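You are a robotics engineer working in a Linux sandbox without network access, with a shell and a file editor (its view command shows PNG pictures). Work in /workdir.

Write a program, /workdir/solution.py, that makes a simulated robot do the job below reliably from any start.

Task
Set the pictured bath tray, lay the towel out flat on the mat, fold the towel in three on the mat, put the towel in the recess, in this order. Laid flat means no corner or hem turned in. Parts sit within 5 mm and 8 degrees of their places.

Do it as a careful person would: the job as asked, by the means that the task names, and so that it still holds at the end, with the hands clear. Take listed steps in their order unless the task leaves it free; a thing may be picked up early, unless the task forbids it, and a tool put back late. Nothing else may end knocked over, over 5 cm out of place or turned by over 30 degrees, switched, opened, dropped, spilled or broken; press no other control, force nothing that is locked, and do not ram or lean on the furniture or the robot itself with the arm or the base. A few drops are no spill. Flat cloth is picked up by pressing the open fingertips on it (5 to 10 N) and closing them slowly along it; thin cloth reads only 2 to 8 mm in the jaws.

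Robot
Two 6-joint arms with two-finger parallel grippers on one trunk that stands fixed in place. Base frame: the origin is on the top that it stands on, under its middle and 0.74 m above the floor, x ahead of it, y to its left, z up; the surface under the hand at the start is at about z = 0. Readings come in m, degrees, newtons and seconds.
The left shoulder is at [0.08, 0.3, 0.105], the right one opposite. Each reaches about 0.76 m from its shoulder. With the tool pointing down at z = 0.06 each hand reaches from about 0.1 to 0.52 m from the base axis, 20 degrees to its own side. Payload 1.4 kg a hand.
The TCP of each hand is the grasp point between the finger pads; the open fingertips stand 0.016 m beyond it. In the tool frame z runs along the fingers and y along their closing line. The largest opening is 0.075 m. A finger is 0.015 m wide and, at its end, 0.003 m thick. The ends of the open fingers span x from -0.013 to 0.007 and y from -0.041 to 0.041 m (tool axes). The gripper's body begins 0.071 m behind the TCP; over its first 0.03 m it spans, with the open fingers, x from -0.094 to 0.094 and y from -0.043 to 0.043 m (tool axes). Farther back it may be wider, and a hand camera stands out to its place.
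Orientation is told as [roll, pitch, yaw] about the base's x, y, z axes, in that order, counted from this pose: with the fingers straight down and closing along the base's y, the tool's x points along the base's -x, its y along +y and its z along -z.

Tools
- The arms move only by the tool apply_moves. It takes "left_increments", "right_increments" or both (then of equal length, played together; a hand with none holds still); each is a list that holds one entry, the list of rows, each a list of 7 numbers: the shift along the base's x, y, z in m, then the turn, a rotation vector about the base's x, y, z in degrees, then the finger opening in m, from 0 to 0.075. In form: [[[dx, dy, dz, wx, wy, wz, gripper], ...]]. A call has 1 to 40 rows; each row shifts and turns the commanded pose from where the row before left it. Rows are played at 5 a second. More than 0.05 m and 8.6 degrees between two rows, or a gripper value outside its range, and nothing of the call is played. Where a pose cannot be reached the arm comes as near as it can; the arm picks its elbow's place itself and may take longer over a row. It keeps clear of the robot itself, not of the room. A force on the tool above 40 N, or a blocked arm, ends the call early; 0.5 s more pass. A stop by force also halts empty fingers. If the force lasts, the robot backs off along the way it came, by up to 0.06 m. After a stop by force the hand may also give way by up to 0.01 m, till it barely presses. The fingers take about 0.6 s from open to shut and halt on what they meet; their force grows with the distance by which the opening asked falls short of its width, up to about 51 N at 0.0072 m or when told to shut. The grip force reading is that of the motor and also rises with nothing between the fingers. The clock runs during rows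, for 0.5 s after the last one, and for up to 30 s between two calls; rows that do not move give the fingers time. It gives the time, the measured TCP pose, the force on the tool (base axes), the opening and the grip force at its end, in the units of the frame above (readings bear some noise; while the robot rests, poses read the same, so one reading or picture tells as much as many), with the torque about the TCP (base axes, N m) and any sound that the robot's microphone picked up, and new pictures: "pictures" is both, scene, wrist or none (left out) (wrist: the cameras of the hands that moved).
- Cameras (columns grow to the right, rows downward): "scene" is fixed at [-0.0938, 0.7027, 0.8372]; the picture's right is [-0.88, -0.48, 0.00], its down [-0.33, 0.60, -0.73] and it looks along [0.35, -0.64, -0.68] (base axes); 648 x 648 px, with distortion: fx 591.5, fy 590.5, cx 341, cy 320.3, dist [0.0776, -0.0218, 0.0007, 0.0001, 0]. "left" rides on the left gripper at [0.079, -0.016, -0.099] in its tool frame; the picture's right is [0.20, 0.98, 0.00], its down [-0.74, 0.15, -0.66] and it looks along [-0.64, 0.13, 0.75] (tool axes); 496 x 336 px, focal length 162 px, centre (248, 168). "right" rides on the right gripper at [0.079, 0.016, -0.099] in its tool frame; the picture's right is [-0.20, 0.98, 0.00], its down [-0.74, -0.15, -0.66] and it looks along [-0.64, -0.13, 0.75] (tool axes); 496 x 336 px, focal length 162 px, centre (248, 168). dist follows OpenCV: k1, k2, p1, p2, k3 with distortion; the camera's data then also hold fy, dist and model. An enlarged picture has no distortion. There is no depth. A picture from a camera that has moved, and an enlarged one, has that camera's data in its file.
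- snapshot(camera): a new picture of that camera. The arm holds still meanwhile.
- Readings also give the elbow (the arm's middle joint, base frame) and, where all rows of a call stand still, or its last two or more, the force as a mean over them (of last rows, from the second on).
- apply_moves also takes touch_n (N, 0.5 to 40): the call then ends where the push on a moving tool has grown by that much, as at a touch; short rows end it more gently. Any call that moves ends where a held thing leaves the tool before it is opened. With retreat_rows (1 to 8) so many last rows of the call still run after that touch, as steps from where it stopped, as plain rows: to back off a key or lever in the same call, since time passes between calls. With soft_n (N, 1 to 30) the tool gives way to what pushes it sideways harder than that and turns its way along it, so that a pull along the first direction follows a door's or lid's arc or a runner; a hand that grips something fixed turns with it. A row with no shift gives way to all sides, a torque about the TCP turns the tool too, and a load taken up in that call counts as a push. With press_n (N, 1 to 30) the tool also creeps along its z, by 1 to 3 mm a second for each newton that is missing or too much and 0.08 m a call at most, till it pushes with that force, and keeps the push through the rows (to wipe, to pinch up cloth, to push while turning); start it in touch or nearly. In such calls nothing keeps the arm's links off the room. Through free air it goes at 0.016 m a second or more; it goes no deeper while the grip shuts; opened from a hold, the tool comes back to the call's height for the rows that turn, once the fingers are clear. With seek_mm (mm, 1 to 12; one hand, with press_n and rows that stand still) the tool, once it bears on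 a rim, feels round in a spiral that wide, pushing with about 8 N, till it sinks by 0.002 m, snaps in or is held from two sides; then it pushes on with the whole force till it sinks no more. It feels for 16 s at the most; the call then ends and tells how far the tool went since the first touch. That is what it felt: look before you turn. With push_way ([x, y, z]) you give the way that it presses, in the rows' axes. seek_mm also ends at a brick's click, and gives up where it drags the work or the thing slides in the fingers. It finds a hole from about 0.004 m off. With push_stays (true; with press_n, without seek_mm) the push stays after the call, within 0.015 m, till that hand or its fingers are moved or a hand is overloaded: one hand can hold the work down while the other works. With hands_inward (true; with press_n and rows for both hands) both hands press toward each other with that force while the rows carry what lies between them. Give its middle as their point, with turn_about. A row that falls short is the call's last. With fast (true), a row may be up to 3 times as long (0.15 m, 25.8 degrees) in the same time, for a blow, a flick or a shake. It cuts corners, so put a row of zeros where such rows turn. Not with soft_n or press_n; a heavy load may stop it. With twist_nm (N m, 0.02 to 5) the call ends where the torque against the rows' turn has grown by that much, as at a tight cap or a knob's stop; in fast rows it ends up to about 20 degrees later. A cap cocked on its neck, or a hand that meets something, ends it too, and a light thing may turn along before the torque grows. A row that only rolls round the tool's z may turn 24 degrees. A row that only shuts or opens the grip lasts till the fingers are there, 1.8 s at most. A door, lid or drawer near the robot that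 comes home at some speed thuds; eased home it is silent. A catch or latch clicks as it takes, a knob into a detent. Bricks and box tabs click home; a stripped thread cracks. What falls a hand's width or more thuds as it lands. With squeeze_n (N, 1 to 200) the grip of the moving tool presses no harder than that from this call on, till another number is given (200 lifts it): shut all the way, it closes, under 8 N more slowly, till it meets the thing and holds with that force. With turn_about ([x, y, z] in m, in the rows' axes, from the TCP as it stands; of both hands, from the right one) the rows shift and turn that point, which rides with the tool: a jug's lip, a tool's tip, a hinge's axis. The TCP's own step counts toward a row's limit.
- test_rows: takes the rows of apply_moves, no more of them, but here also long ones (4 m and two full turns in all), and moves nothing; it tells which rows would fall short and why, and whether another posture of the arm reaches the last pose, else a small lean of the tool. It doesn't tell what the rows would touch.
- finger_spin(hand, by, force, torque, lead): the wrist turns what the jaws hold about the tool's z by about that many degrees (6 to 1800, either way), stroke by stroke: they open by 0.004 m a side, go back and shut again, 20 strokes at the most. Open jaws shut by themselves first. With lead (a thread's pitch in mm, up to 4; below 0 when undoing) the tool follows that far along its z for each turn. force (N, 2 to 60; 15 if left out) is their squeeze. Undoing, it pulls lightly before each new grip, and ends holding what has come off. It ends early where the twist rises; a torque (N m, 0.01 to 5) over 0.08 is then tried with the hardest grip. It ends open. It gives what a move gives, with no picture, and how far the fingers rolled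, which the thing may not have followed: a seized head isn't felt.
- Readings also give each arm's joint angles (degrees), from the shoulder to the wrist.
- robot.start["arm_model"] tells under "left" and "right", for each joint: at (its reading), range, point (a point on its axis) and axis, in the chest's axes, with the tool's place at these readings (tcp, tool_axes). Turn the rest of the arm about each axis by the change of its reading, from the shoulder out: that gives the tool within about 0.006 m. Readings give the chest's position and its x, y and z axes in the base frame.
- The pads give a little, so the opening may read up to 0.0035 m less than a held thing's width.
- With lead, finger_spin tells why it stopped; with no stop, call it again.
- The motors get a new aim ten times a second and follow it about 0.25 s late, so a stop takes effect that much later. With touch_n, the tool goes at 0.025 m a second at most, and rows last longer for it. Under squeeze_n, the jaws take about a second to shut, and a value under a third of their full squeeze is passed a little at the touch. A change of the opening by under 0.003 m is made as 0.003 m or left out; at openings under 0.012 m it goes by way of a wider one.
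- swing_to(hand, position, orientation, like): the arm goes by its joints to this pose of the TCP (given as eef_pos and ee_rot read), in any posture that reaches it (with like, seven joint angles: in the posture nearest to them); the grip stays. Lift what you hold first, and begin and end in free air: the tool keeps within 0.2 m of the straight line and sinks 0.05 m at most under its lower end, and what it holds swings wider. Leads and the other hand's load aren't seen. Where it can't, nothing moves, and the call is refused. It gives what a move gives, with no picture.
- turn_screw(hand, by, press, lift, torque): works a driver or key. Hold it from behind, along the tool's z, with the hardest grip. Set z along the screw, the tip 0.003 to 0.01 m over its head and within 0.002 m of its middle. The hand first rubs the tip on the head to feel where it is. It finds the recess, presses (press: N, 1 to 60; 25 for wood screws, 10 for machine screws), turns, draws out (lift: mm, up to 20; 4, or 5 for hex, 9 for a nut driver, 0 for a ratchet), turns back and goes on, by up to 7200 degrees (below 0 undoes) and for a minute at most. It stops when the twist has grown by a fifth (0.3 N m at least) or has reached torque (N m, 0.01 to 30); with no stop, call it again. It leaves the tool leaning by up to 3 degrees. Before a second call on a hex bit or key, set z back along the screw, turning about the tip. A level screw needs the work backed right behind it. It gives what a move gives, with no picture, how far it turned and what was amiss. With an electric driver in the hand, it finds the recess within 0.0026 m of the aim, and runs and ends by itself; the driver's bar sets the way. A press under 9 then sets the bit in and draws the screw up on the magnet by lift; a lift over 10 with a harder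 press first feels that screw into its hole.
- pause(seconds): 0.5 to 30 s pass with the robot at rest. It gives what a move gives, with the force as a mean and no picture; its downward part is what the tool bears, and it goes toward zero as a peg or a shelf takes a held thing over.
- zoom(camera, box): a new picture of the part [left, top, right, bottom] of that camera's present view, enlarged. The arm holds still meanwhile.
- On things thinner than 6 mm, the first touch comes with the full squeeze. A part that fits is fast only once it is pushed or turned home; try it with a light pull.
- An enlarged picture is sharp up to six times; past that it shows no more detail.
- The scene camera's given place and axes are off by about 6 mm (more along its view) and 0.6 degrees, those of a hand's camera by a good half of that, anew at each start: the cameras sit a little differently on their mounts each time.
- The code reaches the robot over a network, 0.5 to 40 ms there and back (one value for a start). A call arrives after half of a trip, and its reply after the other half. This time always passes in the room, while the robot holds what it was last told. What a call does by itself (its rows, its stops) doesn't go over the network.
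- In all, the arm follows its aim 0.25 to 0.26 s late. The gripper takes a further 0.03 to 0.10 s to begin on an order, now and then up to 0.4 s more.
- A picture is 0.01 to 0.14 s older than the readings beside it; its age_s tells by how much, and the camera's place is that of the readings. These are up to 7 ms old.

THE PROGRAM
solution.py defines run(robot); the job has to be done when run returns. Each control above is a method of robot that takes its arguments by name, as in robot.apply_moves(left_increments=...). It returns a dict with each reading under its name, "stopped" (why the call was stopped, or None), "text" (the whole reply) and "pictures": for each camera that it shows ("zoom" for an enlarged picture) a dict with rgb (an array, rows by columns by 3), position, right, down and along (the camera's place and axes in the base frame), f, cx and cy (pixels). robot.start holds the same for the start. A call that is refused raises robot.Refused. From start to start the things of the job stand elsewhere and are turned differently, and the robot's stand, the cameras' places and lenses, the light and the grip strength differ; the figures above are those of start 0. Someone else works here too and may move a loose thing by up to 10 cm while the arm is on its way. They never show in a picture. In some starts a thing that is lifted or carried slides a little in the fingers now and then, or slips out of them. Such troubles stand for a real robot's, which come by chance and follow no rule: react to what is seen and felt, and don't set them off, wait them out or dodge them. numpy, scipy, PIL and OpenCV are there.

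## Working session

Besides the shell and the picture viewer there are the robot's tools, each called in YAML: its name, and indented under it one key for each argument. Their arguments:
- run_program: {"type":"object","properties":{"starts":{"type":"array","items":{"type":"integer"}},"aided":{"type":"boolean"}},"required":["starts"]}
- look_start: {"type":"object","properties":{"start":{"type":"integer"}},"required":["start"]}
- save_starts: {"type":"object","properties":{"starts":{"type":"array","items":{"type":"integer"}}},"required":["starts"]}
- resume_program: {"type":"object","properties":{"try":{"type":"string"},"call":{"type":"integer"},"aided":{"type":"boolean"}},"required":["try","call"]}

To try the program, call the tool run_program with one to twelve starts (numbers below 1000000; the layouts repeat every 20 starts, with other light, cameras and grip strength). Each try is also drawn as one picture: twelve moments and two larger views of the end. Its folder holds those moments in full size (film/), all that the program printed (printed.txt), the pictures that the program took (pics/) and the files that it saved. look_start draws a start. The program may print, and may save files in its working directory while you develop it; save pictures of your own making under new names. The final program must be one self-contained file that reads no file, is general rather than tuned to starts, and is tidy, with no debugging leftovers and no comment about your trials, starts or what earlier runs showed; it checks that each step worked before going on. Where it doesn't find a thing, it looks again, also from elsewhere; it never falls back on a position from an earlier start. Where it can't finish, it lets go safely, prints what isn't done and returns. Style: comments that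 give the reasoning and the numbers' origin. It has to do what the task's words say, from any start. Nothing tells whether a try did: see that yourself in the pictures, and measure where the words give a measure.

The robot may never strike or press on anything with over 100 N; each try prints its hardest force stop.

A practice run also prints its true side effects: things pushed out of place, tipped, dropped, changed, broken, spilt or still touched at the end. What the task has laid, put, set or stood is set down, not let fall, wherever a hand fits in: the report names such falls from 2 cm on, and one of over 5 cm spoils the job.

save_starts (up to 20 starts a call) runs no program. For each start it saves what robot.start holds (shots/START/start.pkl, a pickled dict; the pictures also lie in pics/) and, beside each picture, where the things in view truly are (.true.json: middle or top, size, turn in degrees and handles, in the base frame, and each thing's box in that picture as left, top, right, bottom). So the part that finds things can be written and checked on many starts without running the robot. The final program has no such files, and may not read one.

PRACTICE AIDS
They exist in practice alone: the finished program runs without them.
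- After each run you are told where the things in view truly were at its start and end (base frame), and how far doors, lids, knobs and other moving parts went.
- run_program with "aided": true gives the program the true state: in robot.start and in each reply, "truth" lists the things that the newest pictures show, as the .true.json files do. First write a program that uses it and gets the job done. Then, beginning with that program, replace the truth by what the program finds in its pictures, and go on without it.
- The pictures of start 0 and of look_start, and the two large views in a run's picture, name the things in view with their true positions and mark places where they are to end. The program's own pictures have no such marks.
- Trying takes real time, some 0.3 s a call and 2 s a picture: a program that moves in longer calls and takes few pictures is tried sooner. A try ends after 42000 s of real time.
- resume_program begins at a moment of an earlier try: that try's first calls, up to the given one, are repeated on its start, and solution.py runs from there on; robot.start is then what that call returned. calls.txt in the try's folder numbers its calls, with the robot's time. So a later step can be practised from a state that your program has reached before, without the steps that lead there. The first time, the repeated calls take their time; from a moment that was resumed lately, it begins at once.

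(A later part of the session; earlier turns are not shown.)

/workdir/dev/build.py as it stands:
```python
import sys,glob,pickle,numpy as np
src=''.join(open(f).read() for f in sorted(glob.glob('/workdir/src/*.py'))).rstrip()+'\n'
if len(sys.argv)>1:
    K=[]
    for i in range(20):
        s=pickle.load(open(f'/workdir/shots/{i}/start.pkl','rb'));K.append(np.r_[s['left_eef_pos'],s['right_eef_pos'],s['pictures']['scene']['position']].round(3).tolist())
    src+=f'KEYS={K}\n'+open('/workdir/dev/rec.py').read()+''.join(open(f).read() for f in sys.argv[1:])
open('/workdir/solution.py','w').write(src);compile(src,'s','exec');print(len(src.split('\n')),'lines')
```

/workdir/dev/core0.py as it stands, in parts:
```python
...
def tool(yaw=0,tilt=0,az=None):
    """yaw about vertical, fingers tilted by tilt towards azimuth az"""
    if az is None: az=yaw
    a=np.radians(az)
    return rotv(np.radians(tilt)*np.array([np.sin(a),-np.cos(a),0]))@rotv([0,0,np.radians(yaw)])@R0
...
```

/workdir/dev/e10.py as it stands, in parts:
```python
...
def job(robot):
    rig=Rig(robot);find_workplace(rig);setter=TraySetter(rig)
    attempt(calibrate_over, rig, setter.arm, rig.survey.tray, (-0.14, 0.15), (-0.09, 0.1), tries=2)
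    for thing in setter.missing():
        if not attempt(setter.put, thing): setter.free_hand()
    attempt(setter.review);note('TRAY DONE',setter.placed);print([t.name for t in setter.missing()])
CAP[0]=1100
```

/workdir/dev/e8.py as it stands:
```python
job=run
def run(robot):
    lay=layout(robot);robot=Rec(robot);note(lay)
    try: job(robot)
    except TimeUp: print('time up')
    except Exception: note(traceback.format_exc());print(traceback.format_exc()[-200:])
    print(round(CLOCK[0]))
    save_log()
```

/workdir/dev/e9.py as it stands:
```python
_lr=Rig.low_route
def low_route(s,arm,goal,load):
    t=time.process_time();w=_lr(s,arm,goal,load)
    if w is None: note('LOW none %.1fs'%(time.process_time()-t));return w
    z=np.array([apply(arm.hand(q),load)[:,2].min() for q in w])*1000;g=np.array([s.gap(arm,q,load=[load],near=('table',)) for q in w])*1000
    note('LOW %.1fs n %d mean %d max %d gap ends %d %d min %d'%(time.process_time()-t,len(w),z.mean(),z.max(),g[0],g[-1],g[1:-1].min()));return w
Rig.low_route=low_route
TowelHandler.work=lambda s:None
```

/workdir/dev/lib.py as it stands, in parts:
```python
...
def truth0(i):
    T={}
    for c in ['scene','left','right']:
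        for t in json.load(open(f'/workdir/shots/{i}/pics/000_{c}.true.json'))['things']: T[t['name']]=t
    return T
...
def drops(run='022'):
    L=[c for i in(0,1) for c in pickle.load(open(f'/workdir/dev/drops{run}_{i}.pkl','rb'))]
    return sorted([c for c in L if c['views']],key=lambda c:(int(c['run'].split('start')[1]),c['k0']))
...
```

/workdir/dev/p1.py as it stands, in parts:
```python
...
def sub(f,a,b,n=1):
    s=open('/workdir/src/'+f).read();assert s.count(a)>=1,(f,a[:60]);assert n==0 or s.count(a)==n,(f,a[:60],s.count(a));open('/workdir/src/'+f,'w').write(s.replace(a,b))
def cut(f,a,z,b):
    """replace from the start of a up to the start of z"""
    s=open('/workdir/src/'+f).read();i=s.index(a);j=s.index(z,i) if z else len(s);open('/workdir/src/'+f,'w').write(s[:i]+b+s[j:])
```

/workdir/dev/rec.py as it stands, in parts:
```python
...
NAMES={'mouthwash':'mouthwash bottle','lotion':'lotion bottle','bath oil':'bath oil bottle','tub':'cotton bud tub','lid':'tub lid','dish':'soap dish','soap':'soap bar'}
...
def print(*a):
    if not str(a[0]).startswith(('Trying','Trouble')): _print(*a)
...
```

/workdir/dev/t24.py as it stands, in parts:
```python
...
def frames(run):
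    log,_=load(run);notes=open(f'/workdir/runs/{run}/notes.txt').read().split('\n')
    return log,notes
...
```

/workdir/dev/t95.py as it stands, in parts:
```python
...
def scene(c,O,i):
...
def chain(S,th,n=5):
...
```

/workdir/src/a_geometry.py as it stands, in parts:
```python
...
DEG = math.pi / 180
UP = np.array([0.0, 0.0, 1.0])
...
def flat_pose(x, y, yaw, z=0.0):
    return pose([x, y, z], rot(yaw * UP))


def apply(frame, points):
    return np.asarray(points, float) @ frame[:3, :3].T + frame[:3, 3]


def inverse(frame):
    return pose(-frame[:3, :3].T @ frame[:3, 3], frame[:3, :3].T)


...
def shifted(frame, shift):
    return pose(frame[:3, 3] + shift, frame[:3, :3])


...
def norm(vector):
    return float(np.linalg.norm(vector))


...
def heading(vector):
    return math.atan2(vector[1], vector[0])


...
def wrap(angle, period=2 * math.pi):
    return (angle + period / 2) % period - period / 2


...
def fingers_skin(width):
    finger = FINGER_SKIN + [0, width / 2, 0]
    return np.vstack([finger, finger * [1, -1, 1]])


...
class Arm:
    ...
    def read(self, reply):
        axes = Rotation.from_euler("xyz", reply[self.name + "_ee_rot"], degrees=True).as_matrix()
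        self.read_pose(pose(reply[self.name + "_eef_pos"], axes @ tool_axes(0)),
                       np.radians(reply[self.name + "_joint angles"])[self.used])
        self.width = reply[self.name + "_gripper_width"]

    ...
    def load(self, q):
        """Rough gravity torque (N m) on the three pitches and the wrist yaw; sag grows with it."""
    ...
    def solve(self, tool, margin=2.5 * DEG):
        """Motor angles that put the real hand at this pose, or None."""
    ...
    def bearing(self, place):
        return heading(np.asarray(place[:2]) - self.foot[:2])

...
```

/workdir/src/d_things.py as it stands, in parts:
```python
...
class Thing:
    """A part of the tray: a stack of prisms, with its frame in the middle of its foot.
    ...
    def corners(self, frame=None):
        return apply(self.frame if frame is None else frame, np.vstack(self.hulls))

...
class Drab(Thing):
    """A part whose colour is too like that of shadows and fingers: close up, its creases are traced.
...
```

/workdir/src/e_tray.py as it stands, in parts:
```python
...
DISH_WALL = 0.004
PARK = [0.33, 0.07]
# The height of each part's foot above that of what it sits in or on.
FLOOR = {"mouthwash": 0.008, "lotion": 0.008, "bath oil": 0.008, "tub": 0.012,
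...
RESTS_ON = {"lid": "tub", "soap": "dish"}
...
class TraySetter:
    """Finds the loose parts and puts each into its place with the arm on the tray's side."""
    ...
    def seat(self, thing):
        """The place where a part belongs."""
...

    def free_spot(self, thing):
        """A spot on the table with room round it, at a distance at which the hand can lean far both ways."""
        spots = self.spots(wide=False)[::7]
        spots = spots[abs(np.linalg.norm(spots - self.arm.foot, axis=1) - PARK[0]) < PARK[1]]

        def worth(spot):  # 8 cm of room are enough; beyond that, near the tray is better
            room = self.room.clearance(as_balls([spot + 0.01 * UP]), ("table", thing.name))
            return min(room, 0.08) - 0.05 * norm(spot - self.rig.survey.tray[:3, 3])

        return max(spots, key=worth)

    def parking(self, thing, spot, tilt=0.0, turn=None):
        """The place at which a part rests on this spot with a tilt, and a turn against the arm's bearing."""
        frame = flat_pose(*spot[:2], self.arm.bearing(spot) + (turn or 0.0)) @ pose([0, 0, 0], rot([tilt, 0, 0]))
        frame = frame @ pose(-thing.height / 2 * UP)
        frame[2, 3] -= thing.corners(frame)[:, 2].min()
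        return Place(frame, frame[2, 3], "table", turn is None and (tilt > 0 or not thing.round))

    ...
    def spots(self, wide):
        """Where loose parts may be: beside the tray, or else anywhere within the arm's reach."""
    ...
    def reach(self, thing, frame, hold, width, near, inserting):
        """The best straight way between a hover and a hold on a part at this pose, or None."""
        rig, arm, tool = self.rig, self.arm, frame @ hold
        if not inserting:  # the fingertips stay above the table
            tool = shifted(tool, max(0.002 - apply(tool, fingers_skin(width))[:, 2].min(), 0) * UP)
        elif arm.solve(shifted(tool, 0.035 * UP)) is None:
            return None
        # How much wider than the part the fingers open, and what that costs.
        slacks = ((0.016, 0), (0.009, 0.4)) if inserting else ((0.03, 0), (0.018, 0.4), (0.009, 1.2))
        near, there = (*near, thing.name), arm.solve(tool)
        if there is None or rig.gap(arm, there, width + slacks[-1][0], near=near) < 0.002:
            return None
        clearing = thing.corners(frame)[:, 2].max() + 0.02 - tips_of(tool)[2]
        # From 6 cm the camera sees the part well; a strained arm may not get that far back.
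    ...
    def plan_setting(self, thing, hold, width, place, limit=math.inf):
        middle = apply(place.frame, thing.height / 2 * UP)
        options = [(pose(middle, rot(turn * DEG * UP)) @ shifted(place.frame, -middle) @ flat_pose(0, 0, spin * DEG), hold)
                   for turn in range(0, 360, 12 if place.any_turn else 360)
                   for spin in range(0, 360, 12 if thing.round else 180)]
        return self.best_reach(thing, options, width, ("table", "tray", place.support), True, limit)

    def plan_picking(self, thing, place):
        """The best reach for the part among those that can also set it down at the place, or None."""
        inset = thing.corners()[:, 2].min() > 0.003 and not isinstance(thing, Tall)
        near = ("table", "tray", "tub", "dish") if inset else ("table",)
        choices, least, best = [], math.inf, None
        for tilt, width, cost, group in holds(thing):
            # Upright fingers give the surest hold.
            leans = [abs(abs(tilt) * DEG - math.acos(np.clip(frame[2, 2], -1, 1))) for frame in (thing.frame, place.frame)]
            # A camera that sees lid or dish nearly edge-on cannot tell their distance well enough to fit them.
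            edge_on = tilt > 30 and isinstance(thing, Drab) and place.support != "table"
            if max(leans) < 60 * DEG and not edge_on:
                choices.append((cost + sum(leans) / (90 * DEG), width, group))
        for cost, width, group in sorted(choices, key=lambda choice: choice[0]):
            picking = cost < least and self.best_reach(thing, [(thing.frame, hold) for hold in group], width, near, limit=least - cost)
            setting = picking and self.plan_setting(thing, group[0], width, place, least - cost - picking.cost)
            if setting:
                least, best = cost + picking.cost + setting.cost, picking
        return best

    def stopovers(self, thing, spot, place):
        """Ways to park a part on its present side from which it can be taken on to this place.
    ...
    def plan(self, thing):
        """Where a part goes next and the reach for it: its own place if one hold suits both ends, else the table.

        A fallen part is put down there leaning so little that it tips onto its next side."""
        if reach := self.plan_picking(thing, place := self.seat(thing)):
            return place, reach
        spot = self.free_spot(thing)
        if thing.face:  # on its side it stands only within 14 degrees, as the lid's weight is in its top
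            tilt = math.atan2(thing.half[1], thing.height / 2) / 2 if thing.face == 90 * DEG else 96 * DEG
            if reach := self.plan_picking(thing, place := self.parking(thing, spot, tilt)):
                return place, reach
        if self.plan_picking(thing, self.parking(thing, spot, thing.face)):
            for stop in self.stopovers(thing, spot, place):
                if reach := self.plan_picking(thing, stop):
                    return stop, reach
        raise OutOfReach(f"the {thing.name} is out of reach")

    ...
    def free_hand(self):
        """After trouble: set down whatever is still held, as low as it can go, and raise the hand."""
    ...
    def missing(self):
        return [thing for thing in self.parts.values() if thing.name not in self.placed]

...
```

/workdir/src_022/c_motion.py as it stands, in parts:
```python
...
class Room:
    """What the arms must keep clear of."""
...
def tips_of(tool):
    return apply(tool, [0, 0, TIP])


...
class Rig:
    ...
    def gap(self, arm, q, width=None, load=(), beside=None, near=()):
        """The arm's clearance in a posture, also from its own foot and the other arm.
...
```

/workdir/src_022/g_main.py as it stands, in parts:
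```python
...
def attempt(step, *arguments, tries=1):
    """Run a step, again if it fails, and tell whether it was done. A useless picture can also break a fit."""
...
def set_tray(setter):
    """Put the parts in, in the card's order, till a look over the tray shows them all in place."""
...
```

```bash
cd /workdir/dev; cat t96.py; cat > t103.py <<'E'
from t95 import *
D=drops();O=pickle.load(open('oracle022.pkl','rb'))
for i in (2,16,18,21,24,48):
    c=D[i];rig,S,th=scene(c,O,i)
    print(i,th.name,round(math.acos(min(1,th.frame[2,2]))/DEG),(th.middle*1000).round(),'low',round(th.corners()[:,2].min()*1000),'ax %d'%(wrap(heading(th.frame[:3,2])-S.arm.bearing(th.middle))/DEG),chain(S,th))
    rig,S,th=scene(c,O,i)
    old=S.best_reach
    S.best_reach=lambda thing,options,width,near,inserting=False,limit=math.inf: old(thing,options,width,(*near,'tray'),inserting,limit)
    print('   with tray near:',chain(S,th))
E
python3 t103.py
```

```text
from t95 import *
D=drops();O=pickle.load(open('oracle022.pkl','rb'))
def why(rig,arm,q,opening,th):
    R=rig.room;tool=arm.hand(q);F=as_balls(apply(tool,fingers_skin(opening)));B=np.vstack([as_balls(apply(tool,BODY_SKIN)),arm.links_as_balls(q)]);out={}
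    T=R.things;s=R.strangers;A=np.vstack([F,B])
    for n,o in T.items():
        for nm,X in (('f',F),('b',B)):
            if o is not th or nm=='b': out[n[:4]+nm]=(o.distance(X[:,:3])-X[:,3]).min()
    R.things={};R.strangers=np.zeros((0,4));out['card/wall']=R.clearance(A,('table','tray'));out['tray']=R.clearance(A,('table',));out['table']=(B[:,2]-B[:,3]).min();R.things=T;R.strangers=s
    if len(s): out['str']=ball_gaps(A,s).min()
    out['own']=arm.own_gap(q,opening);k=min(out,key=out.get);return out[k],k
for i in map(int,sys.argv[1:]):
    rig,S,th=scene(D[i],O,i);arm=S.arm;res={}
    for (tilt,width,_),g in holds(th).items():
        for h in g:
            tool=th.frame@h
            if not from_above(tool): continue
            q=arm.solve(tool,4*DEG);lean=round(math.asin(-tool[2,0])/DEG/14)*14
            if q is None: continue
            r=why(rig,arm,q,min(width+.018,.075),th)
            if lean not in res or r>res[lean]: res[lean]=r
    print(i,th.name[:5],' '.join('%d:%d %s'%(k,v[0]*1000,v[1]) for k,v in sorted(res.items())))
2 bath oil 90 [ 346. -312.   38.] low 23 ax 116 table/9 c2.0 lean -26>53 | tray/0 c0.0 lean 13>14
   with tray near: tray/0 c0.6 lean -40>49
16 lotion 92 [ 396. -306.   40.] low 24 ax 158 table/9 c1.7 lean 28>-53 | tray/0 c0.0 lean 7>7
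   with tray near: tray/0 c0.3 lean 35>-56
18 tub 91 [ 280. -322.   44.] low 23 ax 103 table/13 c0.9 lean -27>49 | tray/0 c0.0 lean 0>0
   with tray near: tray/0 c0.5 lean -41>49
21 mouthwash 93 [ 513. -291.   39.] low 23 ax 100 table/9 c2.0 lean -30>53 | tray/0 c0.0 lean 13>14
   with tray near: tray/0 c1.5 lean -37>56
24 tub 98 [ 363. -437.   34.] low 11 ax -144 table/13 c0.6 lean 34>-49 | tray/0 c0.0 lean 6>7
   with tray near: table/13 c0.6 lean 34>-49 | tray/0 c0.0 lean 6>7
48 bath oil 90 [ 402. -226.   38.] low 23 ax 86 table/9 c2.1 lean -26>53 | tray/0 c0.0 lean 0>0
   with tray near: tray/0 c0.6 lean -40>48
```

```bash
cd /workdir/dev; cat > t103.py <<'E'
from t95 import *
D=drops();O=pickle.load(open('oracle022.pkl','rb'))
for i in (2,48):
    c=D[i];rig,S,th=scene(c,O,i);arm=S.arm
    old=S.best_reach
    S.best_reach=lambda thing,options,width,near,inserting=False,limit=math.inf: old(thing,options,width,(*near,'tray'),inserting,limit)
    pl,r=S.plan(th);tool=r.tool;q=arm.solve(tool)
    F=apply(tool,fingers_skin(r.opening));print(i,F[:,2].min(),tool[2,1],apply(inverse(th.frame),tips_of(tool)),rig.gap(arm,q,r.opening,near=('table',th.name)),rig.gap(arm,q,r.opening,near=('table','tray',th.name)))
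    S.best_reach=old
    print(S.reach(th,th.frame,inverse(th.frame)@tool,r.width,('table',),False) is not None, S.plan_picking(th,S.seat(th)) is not None)
    print(S.reach(th,th.frame,inverse(th.frame)@tool,r.width,('table',),False))
E
python3 t103.py
```

```text
2 0.01810701888991613 -0.08345677459186682 [-0.001 -0.012  0.042] -0.005890153913369882 0.01879133659356156
False False
None
48 0.017377447005663006 -0.1100782653368044 [-0.001 -0.012  0.042] -0.006591854355896952 0.022587278843558652
False False
None
```

```bash
cd /workdir/dev; cat p1.py; python3 - <<'E'
from p1 import *
f='/workdir/src/e_tray.py'
sub(f,'''        if not inserting:  # the fingertips stay above the table
            tool = shifted(tool, max(0.002 - apply(tool, fingers_skin(width))[:, 2].min(), 0) * UP)
''','''        if not inserting:  # the fingertips stay above what the part rests on
            floor = max(thing.corners(frame)[:, 2].min(), 0) + 0.002
            tool = shifted(tool, max(floor - apply(tool, fingers_skin(width))[:, 2].min(), 0) * UP)
''')
sub(f,'''        inset = thing.corners()[:, 2].min() > 0.003 and not isinstance(thing, Tall)
        near = ("table", "tray", "tub", "dish") if inset else ("table",)
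''','''        raised = thing.corners()[:, 2].min() > (0.02 if isinstance(thing, Tall) else 0.003)
        near = ("table", "tray", RESTS_ON.get(thing.name)) if raised else ("table",)
''')
sub(f,"PARK = [0.33, 0.07]\n","")
sub(f,"spots = spots[abs(np.linalg.norm(spots - self.arm.foot, axis=1) - PARK[0]) < PARK[1]]","spots = spots[abs(np.linalg.norm(spots - self.arm.foot, axis=1) - 0.35) < 0.055]")
E
(python3 t95.py 0 2 > /tmp/a.txt &  python3 t95.py 1 2 > /tmp/b.txt; wait); sort -n /tmp/a.txt /tmp/b.txt | cut -c1-150
```

```text
import re
def sub(f,a,b,n=1):
    s=open('/workdir/src/'+f).read();assert s.count(a)>=1,(f,a[:60]);assert n==0 or s.count(a)==n,(f,a[:60],s.count(a));open('/workdir/src/'+f,'w').write(s.replace(a,b))
def cut(f,a,z,b):
    """replace from the start of a up to the start of z"""
    s=open('/workdir/src/'+f).read();i=s.index(a);j=s.index(z,i) if z else len(s);open('/workdir/src/'+f,'w').write(s[:i]+b+s[j:])
0 mouth 0 [ 406. -423.   44.] ax 19 str 100 tray/0 c0.0 lean 14>14 1s
1 lotio 90 [ 391. -458.   15.] ax 166 str 100 tray/0 c1.7 lean 32>-55 0s
2 bath  90 [ 346. -312.   38.] ax 116 str 100 table/9 c2.0 lean -26>53 | tray/0 c0.0 lean 13>14 6s
3 tub 89 [ 418. -445.   21.] ax 108 str 100 table/13 c0.8 lean -25>49 | tray/0 c0.0 lean 6>7 7s
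4 dish 0 [ 239. -361.   33.] ax 18 str 100 tray/0 c0.4 lean 0>0 1s
6 mouth 90 [ 353. -406.   14.] ax 160 str 94 table/90 c0.4 lean 6>5 | tray/0 c0.3 lean 33>-55 9s
7 lotio 90 [ 630. -451.   15.] ax 0 str 100 table/90 c0.2 lean 35>35 | table/9 c1.1 lean -25>53 | tray/0 c0.0 lean 13>14 10s
8 bath  92 [ 286. -330.   16.] ax -173 str 100 OUT 1s
9 tub 88 [ 641. -542.   21.] ax 72 str 100 table/90 c1.6 lean -2>0 | tray/0 c2.2 lean 28>-56 4s
10 mouth 75 [ 408. -395.   26.] ax 133 str 4 table/90 c0.6 lean -1>12 | tray/0 c0.4 lean 33>-55 11s
11 lotio 0 [ 534. -455.   44.] ax 18 str 68 tray/0 c0.3 lean 21>21 1s
12 bath  64 [ 329. -378.   31.] ax 102 str 39 tray/0 c1.9 lean 42>-21 2s
13 dish 0 [ 553. -541.    9.] ax 26 str 44 table/0 c0.1 lean 28>28 | tray/0 c0.0 lean 0>0 1s
15 mouth 90 [ 452. -425.   15.] ax 27 str 100 table/90 c1.0 lean 33>35 | table/9 c0.7 lean -26>53 | tray/0 c0.0 lean 14>13 11s
16 lotio 92 [ 396. -306.   40.] ax 158 str 67 table/9 c1.7 lean 28>-53 | tray/0 c0.0 lean 7>7 3s
17 bath  92 [ 380. -447.   15.] ax -16 str 19 table/90 c2.4 lean 5>7 | table/9 c0.7 lean -26>53 | tray/0 c0.0 lean 0>0 11s
18 tub 91 [ 280. -322.   44.] ax 103 str 60 table/13 c0.9 lean -27>49 | tray/0 c0.0 lean 0>0 4s
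19 dish 0 [ 218. -338.   33.] ax 13 str 95 tray/0 c0.1 lean 0>0 0s
21 mouth 93 [ 513. -291.   39.] ax 100 str 100 table/9 c2.0 lean -30>53 | tray/0 c0.0 lean 13>14 6s
22 lotio 92 [ 407. -408.   16.] ax 125 str 100 table/9 c3.1 lean 28>-53 | tray/0 c0.0 lean 14>14 8s
23 bath  92 [ 287. -410.   16.] ax 120 str 100 tray/0 c2.5 lean 34>-55 1s
24 tub 98 [ 363. -437.   34.] ax -144 str 100 table/13 c0.6 lean 34>-49 | tray/0 c0.0 lean 6>7 5s
25 mouth 90 [ 444. -405.   15.] ax 27 str 100 table/90 c1.0 lean 7>7 | tray/0 c1.3 lean -32>55 45s
26 lotio 0 [ 491. -559.   44.] ax 31 str 29 tray/0 c0.0 lean 28>27 1s
27 bath  90 [ 357. -403.   15.] ax 59 str 100 table/90 c1.2 lean -1>0 | tray/0 c0.2 lean 40>-49 9s
28 tub 0 [ 300. -500.   38.] ax 39 str 39 tray/0 c0.1 lean 0>0 0s
30 dish 21 [ 192. -387.   20.] ax -81 str 94 tray/0 c2.7 lean -48>-27 4s
31 mouth 90 [ 420. -508.   16.] ax -24 str 47 table/90 c0.8 lean 7>7 | table/9 c3.4 lean -25>53 | tray/0 c0.0 lean 13>13 29s
32 lotio 90 [ 509. -505.   15.] ax -154 str 20 tray/0 c1.0 lean 39>-49 1s
33 bath  91 [ 276. -499.   15.] ax -101 str 55 tray/0 c0.9 lean 34>-56 1s
34 dish 27 [ 266. -377.   25.] ax -88 str 100 tray/0 c0.7 lean -17>6 1s
35 mouth 0 [ 420. -388.   44.] ax 13 str 100 tray/0 c0.2 lean 13>13 2s
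36 lotio 92 [ 449. -293.   39.] ax 76 str 100 table/90 c3.9 lean 7>5 | tray/0 c0.3 lean 33>-55 15s
37 bath  91 [ 557. -455.   16.] ax 160 str 100 tray/0 c1.2 lean 32>-56 0s
38 tub 0 [ 331. -384.   38.] ax 17 str 100 tray/0 c0.3 lean 7>7 2s
39 dish 0 [ 250. -409.    9.] ax 29 str 100 tray/0 c1.4 lean 7>7 1s
41 mouth 90 [ 509. -327.   39.] ax 41 str 100 table/90 c1.3 lean 7>7 | tray/0 c0.8 lean -33>55 30s
42 lotio 83 [ 432. -398.   33.] ax 111 str 100 tray/0 c3.1 lean 38>-42 1s
43 bath  90 [ 302. -450.   15.] ax 70 str 100 table/9 c1.3 lean -26>53 | tray/0 c0.0 lean 6>7 2s
44 tub 0 [ 545. -467.   38.] ax 18 str 100 tray/0 c0.1 lean 28>28 1s
45 lid 180 [ 332. -436.    7.] ax -6 str 100 table/96 c1.1 lean 47>-36 | table/33 c1.5 lean -5>50 | tub/0 c0.0 lean 14>13 10s
46 mouth 90 [ 440. -377.   15.] ax -161 str 100 table/90 c1.4 lean 12>12 | tray/0 c1.0 lean 32>-55 5s
47 lotio 91 [ 432. -296.   16.] ax -1 str 36 OUT 1s
48 bath  90 [ 402. -226.   38.] ax 86 str 81 table/9 c2.1 lean -26>53 | tray/0 c0.0 lean 0>0 4s
49 tub 47 [ 335. -283.   40.] ax 79 str 76 tray/0 c1.8 lean 19>-28 2s
50 dish 19 [ 248. -294.   26.] ax 158 str 100 tray/0 c0.6 lean -7>-20 0s
51 mouth 89 [ 424. -500.   15.] ax 5 str 67 table/90 c3.2 lean 7>7 | table/9 c1.1 lean -25>53 | tray/0 c0.0 lean 13>14 7s
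52 lotio 91 [ 420. -330.   39.] ax 49 str 83 table/90 c1.5 lean -6>-7 | tray/0 c0.4 lean 33>-56 20s
53 dish 0 [ 318. -435.    9.] ax 27 str 49 tray/0 c0.2 lean 0>0 0s
54 mouth 92 [ 474. -383.   16.] ax 9 str 100 OUT 1s
55 lotio 0 [ 459. -336.   68.] ax 5 str 19 tray/0 c0.6 lean -14>-14 4s
56 bath  91 [ 310. -423.   15.] ax -163 str 65 tray/0 c1.1 lean 35>-55 1s
57 tub 0 [ 345. -386.   38.] ax 16 str 53 tray/0 c0.2 lean 7>7 2s
59 dish 0 [ 207. -412.    9.] ax 37 str 100 tray/0 c0.9 lean -7>-7 2sTraceback (most recent call last):
  File "<stdin>", line 3, in <module>
  File "/workdir/dev/p1.py", line 3, in sub
    s=open('/workdir/src/'+f).read();assert s.count(a)>=1,(f,a[:60]);assert n==0 or s.count(a)==n,(f,a[:60],s.count(a));open('/workdir/src/'+f,'w').write(s.replace(a,b))
      ~~~~^^^^^^^^^^^^^^^^^^^
FileNotFoundError: [Errno 2] No such file or directory: '/workdir/src//workdir/src/e_tray.py'
```

```bash
cd /workdir/dev; python3 - <<'E'
from p1 import *
f='e_tray.py'
sub(f,'''        if not inserting:  # the fingertips stay above the table
            tool = shifted(tool, max(0.002 - apply(tool, fingers_skin(width))[:, 2].min(), 0) * UP)
''','''        if not inserting:  # the fingertips stay above what the part rests on
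            floor = max(thing.corners(frame)[:, 2].min(), 0) + 0.002
            tool = shifted(tool, max(floor - apply(tool, fingers_skin(width))[:, 2].min(), 0) * UP)
''')
sub(f,'''        inset = thing.corners()[:, 2].min() > 0.003 and not isinstance(thing, Tall)
        near = ("table", "tray", "tub", "dish") if inset else ("table",)
''','''        raised = thing.corners()[:, 2].min() > (0.02 if isinstance(thing, Tall) else 0.003)
        near = ("table", "tray", RESTS_ON.get(thing.name)) if raised else ("table",)
''')
sub(f,"PARK = [0.33, 0.07]\n","")
sub(f,"spots = spots[abs(np.linalg.norm(spots - self.arm.foot, axis=1) - PARK[0]) < PARK[1]]","spots = spots[abs(np.linalg.norm(spots - self.arm.foot, axis=1) - 0.35) < 0.055]")
E
sort -n /tmp/a.txt /tmp/b.txt > /tmp/old.txt
(python3 t95.py 0 2 > /tmp/a.txt &  python3 t95.py 1 2 > /tmp/b.txt; wait); sort -n /tmp/a.txt /tmp/b.txt | grep -v "tray/0 c[0-9.]* lean [-0-9>]* [0-9]*s$XX" | cut -c1-150;  sort -n /tmp/a.txt /tmp/b.txt | grep -E "table|OUT" | cut -c1-150
```

```text
7 lotio 90 [ 630. -451.   15.] ax 0 str 100 OUT 32s
8 bath  92 [ 286. -330.   16.] ax -173 str 100 OUT 1s
45 lid 180 [ 332. -436.    7.] ax -6 str 100 table/96 c1.1 lean 47>-36 | table/33 c1.5 lean -5>50 | tub/0 c0.0 lean 14>13 12s
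47 lotio 91 [ 432. -296.   16.] ax -1 str 36 OUT 1s
52 lotio 91 [ 420. -330.   39.] ax 49 str 83 table/90 c1.2 lean -6>None 8s
54 mouth 92 [ 474. -383.   16.] ax 9 str 100 OUT 1s
3 tub 89 [ 418. -445.   21.] ax 108 str 100 table/13 c0.8 lean -25>49 | tray/0 c0.0 lean 6>7 10s
6 mouth 90 [ 353. -406.   14.] ax 160 str 94 table/90 c0.4 lean 6>5 | tray/0 c0.3 lean 33>-55 10s
7 lotio 90 [ 630. -451.   15.] ax 0 str 100 OUT 32s
8 bath  92 [ 286. -330.   16.] ax -173 str 100 OUT 1s
9 tub 88 [ 641. -542.   21.] ax 72 str 100 table/90 c1.6 lean -2>0 | tray/0 c2.2 lean 28>-56 6s
10 mouth 75 [ 408. -395.   26.] ax 133 str 4 table/90 c0.6 lean -1>12 | tray/0 c0.4 lean 33>-55 14s
13 dish 0 [ 553. -541.    9.] ax 26 str 44 table/0 c0.1 lean 28>28 | tray/0 c0.0 lean 13>13 1s
15 mouth 90 [ 452. -425.   15.] ax 27 str 100 table/90 c1.7 lean 27>28 | tray/0 c0.8 lean -33>55 25s
17 bath  92 [ 380. -447.   15.] ax -16 str 19 table/90 c2.4 lean 5>7 | table/9 c1.1 lean -25>53 | tray/0 c0.0 lean 0>0 13s
22 lotio 92 [ 407. -408.   16.] ax 125 str 100 table/9 c3.1 lean 28>-53 | tray/0 c0.0 lean 14>14 9s
25 mouth 90 [ 444. -405.   15.] ax 27 str 100 table/90 c1.0 lean 7>7 | tray/0 c1.3 lean -32>55 47s
27 bath  90 [ 357. -403.   15.] ax 59 str 100 table/90 c1.2 lean -1>0 | tray/0 c0.2 lean 40>-49 8s
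31 mouth 90 [ 420. -508.   16.] ax -24 str 47 table/90 c0.8 lean 7>7 | table/9 c3.4 lean -25>53 | tray/0 c0.0 lean 13>13 26s
41 mouth 90 [ 509. -327.   39.] ax 41 str 100 table/90 c0.4 lean 7>7 | tray/0 c1.2 lean -32>55 17s
43 bath  90 [ 302. -450.   15.] ax 70 str 100 table/9 c1.3 lean -26>53 | tray/0 c0.0 lean 6>7 3s
45 lid 180 [ 332. -436.    7.] ax -6 str 100 table/96 c1.1 lean 47>-36 | table/33 c1.5 lean -5>50 | tub/0 c0.0 lean 14>13 12s
46 mouth 90 [ 440. -377.   15.] ax -161 str 100 table/90 c1.4 lean 12>12 | tray/0 c0.9 lean 38>-49 25s
47 lotio 91 [ 432. -296.   16.] ax -1 str 36 OUT 1s
51 mouth 89 [ 424. -500.   15.] ax 5 str 67 table/90 c3.2 lean 7>7 | tray/0 c0.8 lean -33>56 19s
52 lotio 91 [ 420. -330.   39.] ax 49 str 83 table/90 c1.2 lean -6>None 8s
54 mouth 92 [ 474. -383.   16.] ax 9 str 100 OUT 1s
```

```bash
cd /workdir/dev; python3 - <<'E'
from p1 import *
f='e_tray.py'
sub(f,'''    def free_spot(self, thing):
        """A spot on the table with room round it, at a distance at which the hand can lean far both ways."""''','''    def free_spot(self, thing, distance=0.35):
        """A spot on the table with room round it; at 0.35 m from the arm's foot the hand leans far both ways."""''')
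sub(f,"- 0.35) < 0.055]","- distance) < 0.045]")
sub(f,"self.plan_setting(thing, group[0], width, place, least - cost - picking.cost)","self.plan_setting(thing, inverse(thing.frame) @ picking.tool, width, place,\n                                                    least - cost - picking.cost)")
cut(f,'''        spot = self.free_spot(thing)
        if thing.face:''','''        raise OutOfReach''','''        for spot in (self.free_spot(thing, distance) for distance in (0.35, 0.29, 0.41)):
            if thing.face:  # on its side it stands only within 14 degrees, as the lid's weight is in its top
                tilt = math.atan2(thing.half[1], thing.height / 2) / 2 if thing.face == 90 * DEG else 96 * DEG
                if reach := self.plan_picking(thing, place := self.parking(thing, spot, tilt)):
                    return place, reach
            if self.plan_picking(thing, self.parking(thing, spot, thing.face)):
                for stop in self.stopovers(thing, spot, place):
                    if reach := self.plan_picking(thing, stop):
                        return stop, reach
''')
E
grep -n "def plan(self" -A22 ../src/e_tray.py
```

```text
286:    def plan(self, thing):
287-        """Where a part goes next and the reach for it: its own place if one hold suits both ends, else the table.
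288-
289-        A fallen part is put down there leaning so little that it tips onto its next side."""
290-        if reach := self.plan_picking(thing, place := self.seat(thing)):
291-            return place, reach
292-        for spot in (self.free_spot(thing, distance) for distance in (0.35, 0.29, 0.41)):
293-            if thing.face:  # on its side it stands only within 14 degrees, as the lid's weight is in its top
294-                tilt = math.atan2(thing.half[1], thing.height / 2) / 2 if thing.face == 90 * DEG else 96 * DEG
295-                if reach := self.plan_picking(thing, place := self.parking(thing, spot, tilt)):
296-                    return place, reach
297-            if self.plan_picking(thing, self.parking(thing, spot, thing.face)):
298-                for stop in self.stopovers(thing, spot, place):
299-                    if reach := self.plan_picking(thing, stop):
300-                        return stop, reach
301-        raise OutOfReach(f"the {thing.name} is out of reach")
302-
303-    # -- doing
304-
305-    def holding(self):
306-        return self.held is not None and abs(self.arm.width - self.width) < min(0.006, 0.75 * self.width)
307-
308-    def pick(self, thing):
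```

```bash
cd /workdir/dev; cat > fakeitems.py <<'E'
_T=truth0(int(sys.argv[1]));_P={}
def _true(th):
    if th.name not in _P:
        t=_T.get(NAMES[th.name]) or dict(centre=[.3,-.5,th.height/2],yaw=0);_P[th.name]=flat_pose(*t['centre'][:2],t['yaw']*DEG)
    return th.frame if th.frame is not None else _P[th.name]
_search=Thing.search;_c=[0]
def search(s,views,spots):
    if _c[0]<2: _c[0]+=1;_search(s,views,spots)
    return [(_true(s),1.5)]
Thing.search=search
_fit=Thing.fit
Thing.fit=lambda s,frame,views,sigma,axes=None:(_fit(s,frame,views,sigma,axes) and frame,.9)
Thing.confirm=lambda s,frame,views:(frame,1.5)
_match=Thing.match
Thing.match=lambda s,f,v:(_match(s,f,v) and .8,1.)
Thing.climb=lambda s,frames,views,step,axes=None:(frames[0],.8)
Room.note_strangers=lambda s,v,p:None
TraySetter.holding=lambda s:s.held is not None
_tr=Drab.trace
Drab.trace=lambda s,frame,views,sigma,axes=None:(_tr(s,frame,views,sigma,axes) and frame,.9)
E
python3 - <<'E'
s=open('e10.py').read()
s=s.replace('''    for thing in setter.missing():
        if not attempt(setter.put, thing): setter.free_hand()
    attempt(setter.review);note''','''    set_tray(setter);note''').replace('CAP[0]=1100','CAP[0]=1300')
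open('e10.py','w').write(s)
E
cat dry.py rec.py; time python3 dry.py 3 /workdir/dev/e8.py /workdir/dev/e9.py /workdir/dev/e10.py /workdir/dev/fakeitems.py 2>&1 | tail -20
```

```text
from fake import *
import lib
# dry run: python3 dry.py layout exp.py
i=int(sys.argv[1]);G=globals();G.update({k:v for k,v in vars(lib).items() if not k.startswith('__')});G=vars(lib)
G['KEYS']=[np.r_[start(k)['left_eef_pos'],start(k)['right_eef_pos'],start(k)['pictures']['scene']['position']] for k in range(20)]
exec(open('/workdir/dev/rec.py').read(),G)
for f in sys.argv[2:]: exec(compile(open(f).read(),f,'exec'),G)
T=truth0(i);rec=np.array(T['recess']['top'][:2])
G['find_rectangle']=lambda v,l,h,z:np.r_[rec+([0,-.049] if z else [.005,.271]),0]
Survey.locate=lambda s,v,a,q:(v.frame,True)
os.chdir('/tmp');t=time.process_time();G['run'](Fake(i));print('\n'.join(G['NOTES']));print('cpu',time.process_time()-t)
# ---------------- dev harness
import pickle,time,traceback
np.set_printoptions(precision=3,suppress=True,linewidth=170)
LOG=[];TRUTH={};NOTES=[];T0=time.time();CLOCK=[0.0]
class Rec:
    def __init__(s,r):
        s.r=r;s.start=r.start;s.Refused=r.Refused;s.n=0
        s.keep('start',{},r.start)
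    def keep(s,name,kw,rep):
        for t in rep.get('truth') or []: TRUTH[t['name']]=dict(t,seen=len(LOG))
        CLOCK[0]=rep.get('time_s',CLOCK[0])
        d={k:v for k,v in rep.items() if k!='pictures'}
        d['pictures']={c:dict(p,rgb=cv2.imencode('.jpg',np.asarray(p['rgb'])[...,::-1],[cv2.IMWRITE_JPEG_QUALITY,96,cv2.IMWRITE_JPEG_SAMPLING_FACTOR,cv2.IMWRITE_JPEG_SAMPLING_FACTOR_444])[1].tobytes()) for c,p in (rep.get('pictures') or {}).items()}
        LOG.append((name,kw,d,time.time()-T0))
    def __getattr__(s,name):
        def call(**kw):
            if CLOCK[0]>CAP[0]: raise TimeUp()
            rep=getattr(s.r,name)(**kw);s.keep(name,kw,rep);return rep
        return call
def note(*a):
    line=f'[{len(LOG)-1} {CLOCK[0]:.0f}s] '+' '.join(str(x) for x in a);NOTES.append(line)
def save_log(extra=None):
    pickle.dump(dict(log=LOG,extra=extra),open('log.pkl','wb'));open('notes.txt','w').write('\n'.join(NOTES)+'\n')
def layout(robot):
    p=np.r_[robot.start['left_eef_pos'],robot.start['right_eef_pos'],robot.start['pictures']['scene']['position']]
    return int(np.argmin(np.abs(np.array(KEYS)-p).sum(axis=1)))
NAMES={'mouthwash':'mouthwash bottle','lotion':'lotion bottle','bath oil':'bath oil bottle','tub':'cotton bud tub','lid':'tub lid','dish':'soap dish','soap':'soap bar'}
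def to_survey(rig):
    rec=TRUTH['recess'];return rig.survey.tray@inverse(flat_pose(rec['top'][0],rec['top'][1],(rec['yaw']+90)*DEG)@pose([0,-RECESS_Y,0]))
def err(rig,thing,frame):
    t=TRUTH.get(NAMES[thing.name])
    if not t or 'recess' not in TRUTH: return '?'
    e=(apply(frame,thing.height/2*UP)-apply(to_survey(rig),t['centre']))*1000
    return f"err({e[0]:.0f},{e[1]:.0f},{e[2]:.0f}) tilt {math.acos(min(1,frame[2,2]))/DEG:.0f}/{t['tilt']}"+('' if thing.round else f" yaw {wrap(heading(frame[:3,0])-heading(to_survey(rig)[:3,0])-t['yaw']*DEG,math.pi)/DEG:.0f}")+(f" old{len(LOG)-1-t['seen']}" if len(LOG)-1-t['seen']>2 else '')
FOLD=dict(off=.008,less=.06,z=.022,top=.065,bias=(.003,-.007),low=(.012,.014),wipe=.02,tolerances=(.012,.014,.018))
CAP=[1300]
class TimeUp(BaseException): pass
_print=print
def print(*a):
    if not str(a[0]).startswith(('Trying','Trouble')): _print(*a)
CARRY=dict(inset=.012,opening=.045,slope=12,z=.012)
def towel_truth(rig):
    t=TRUTH.get('towel')
    if not t or 'recess' not in TRUTH: return ''
    return f"| open {t['lies_open']} top {t['top_z']} "+' '.join('(%.0f,%.0f,%.0f)'%tuple(c*1000) for c in apply(to_survey(rig),t['own_corners']))
def state(rig,t):
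    r=LOG[-1][2]
    note(t,*[f"{a.name[0]}: tip{(tips_of(a.hand())*1000).round()} F{r.get(a.name+'_ft_force')} w{a.width}" for a in rig.arms if a.grip<.07 and a.grip!=AJAR])
def peek(rig,tag):
    p=rig.robot.start['pictures']['scene'];v=View(p,camera_pose(p));c=sum(tips_of(a.hand()) for a in rig.arms)/2;c[2]/=2
    u=v.project(c);h=min(324,max(54,.24*p['f']/v.depth(c)));u=np.clip(u,h,648-h)
    rig.robot.zoom(camera='scene',box=[int(u[0]-h),int(u[1]-h),int(u[0]+h),int(u[1]+h)]);note('PEEK',tag)
    if tag in('folded','opened','lifted'):
        a=rig.right;rig.look_closer(a,View(rig.robot.start['pictures'][a.name],a.camera()),tips_of(a.hand())+.06*BALL)
[360 356s] held True 0.9 at [ 355. -451.    3.] moved [0. 0. 0.] err(147,-7,2) tilt 0/0 yaw -13
[363 357s] held True 0.9 at [ 355.1 -451.1    0.2] moved [0. 0. 0.] err(147,-7,-0) tilt 0/0 yaw -13
[363 357s] probe [ 0.1 -0.1  0.2] 0.2 0.0 drift [0. 0. 0.] [0, 0, 0]
[364 358s] down -1.0 [0, 0, 0]
[373 374s] closely soap 1.5 err(147,-7,-2) tilt 0/0 yaw -13
[373 374s] stock 3 soap 1.4 err(147,-7,-2) tilt 0/0 yaw -13
[373 374s] LIES soap [0.208, -0.444, 0.011] 0 166.0 age 1
[373 374s] pick plan soap 0.0 tilt 0 0.065 dish face 0 to 0
[376 377s] last look True 1.5 err(147,-7,-2) tilt 0/0 yaw -13
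[379 380s] gripped 0.004 0.035 err(147,-7,-2) tilt 0/0 yaw -13
[382 382s] held True 0.9 at [ 355.1 -451.    39. ] moved [0. 0. 0.] err(147,-7,38) tilt 0/0 yaw -13
[382 382s] LOW 0.5s n 15 mean 50 max 64 gap ends 66 16 min 20
[385 385s] held True 0.9 at [ 220. -307.   51.] moved [0. 0. 0.] err(12,137,51) tilt 0/0 yaw -76
[388 386s] held True 0.9 at [ 220. -307.   38.] moved [0. 0. 0.] err(12,137,38) tilt 0/0 yaw -76
[391 388s] held True 0.9 at [ 220.1 -307.    28.6] moved [0. 0. 0.] err(12,137,28) tilt 0/0 yaw -76
[391 388s] probe [ 0.1 -0.   0.1] 0.1 0.0 drift [0. 0. 0.] [0, 0, 0]
[392 389s] down -1.0 [0, 0, 0]
[396 391s] CHECK soap 0 True 1.7 [0. 0. 0.] err(12,137,28) tilt 0/0 yaw -76 [0.208, -0.444, 0.011]
[402 400s] TRAY DONE ['mouthwash', 'lotion', 'bath oil', 'tub', 'lid', 'dish', 'soap']
cpu 61.212501569
real	1m2.241s
user	1m1.105s
sys	0m1.068s
```

```bash
cd /workdir; python3 dev/build.py dev/e8.py dev/e9.py dev/e10.py; rm -rf src_023; cp -r src src_023; wc -l solution.py; df -h /workdir | tail -1
```

```text
3133 lines
3132 solution.py
/dev/vda        252G  5.5G   76G   7% /
```

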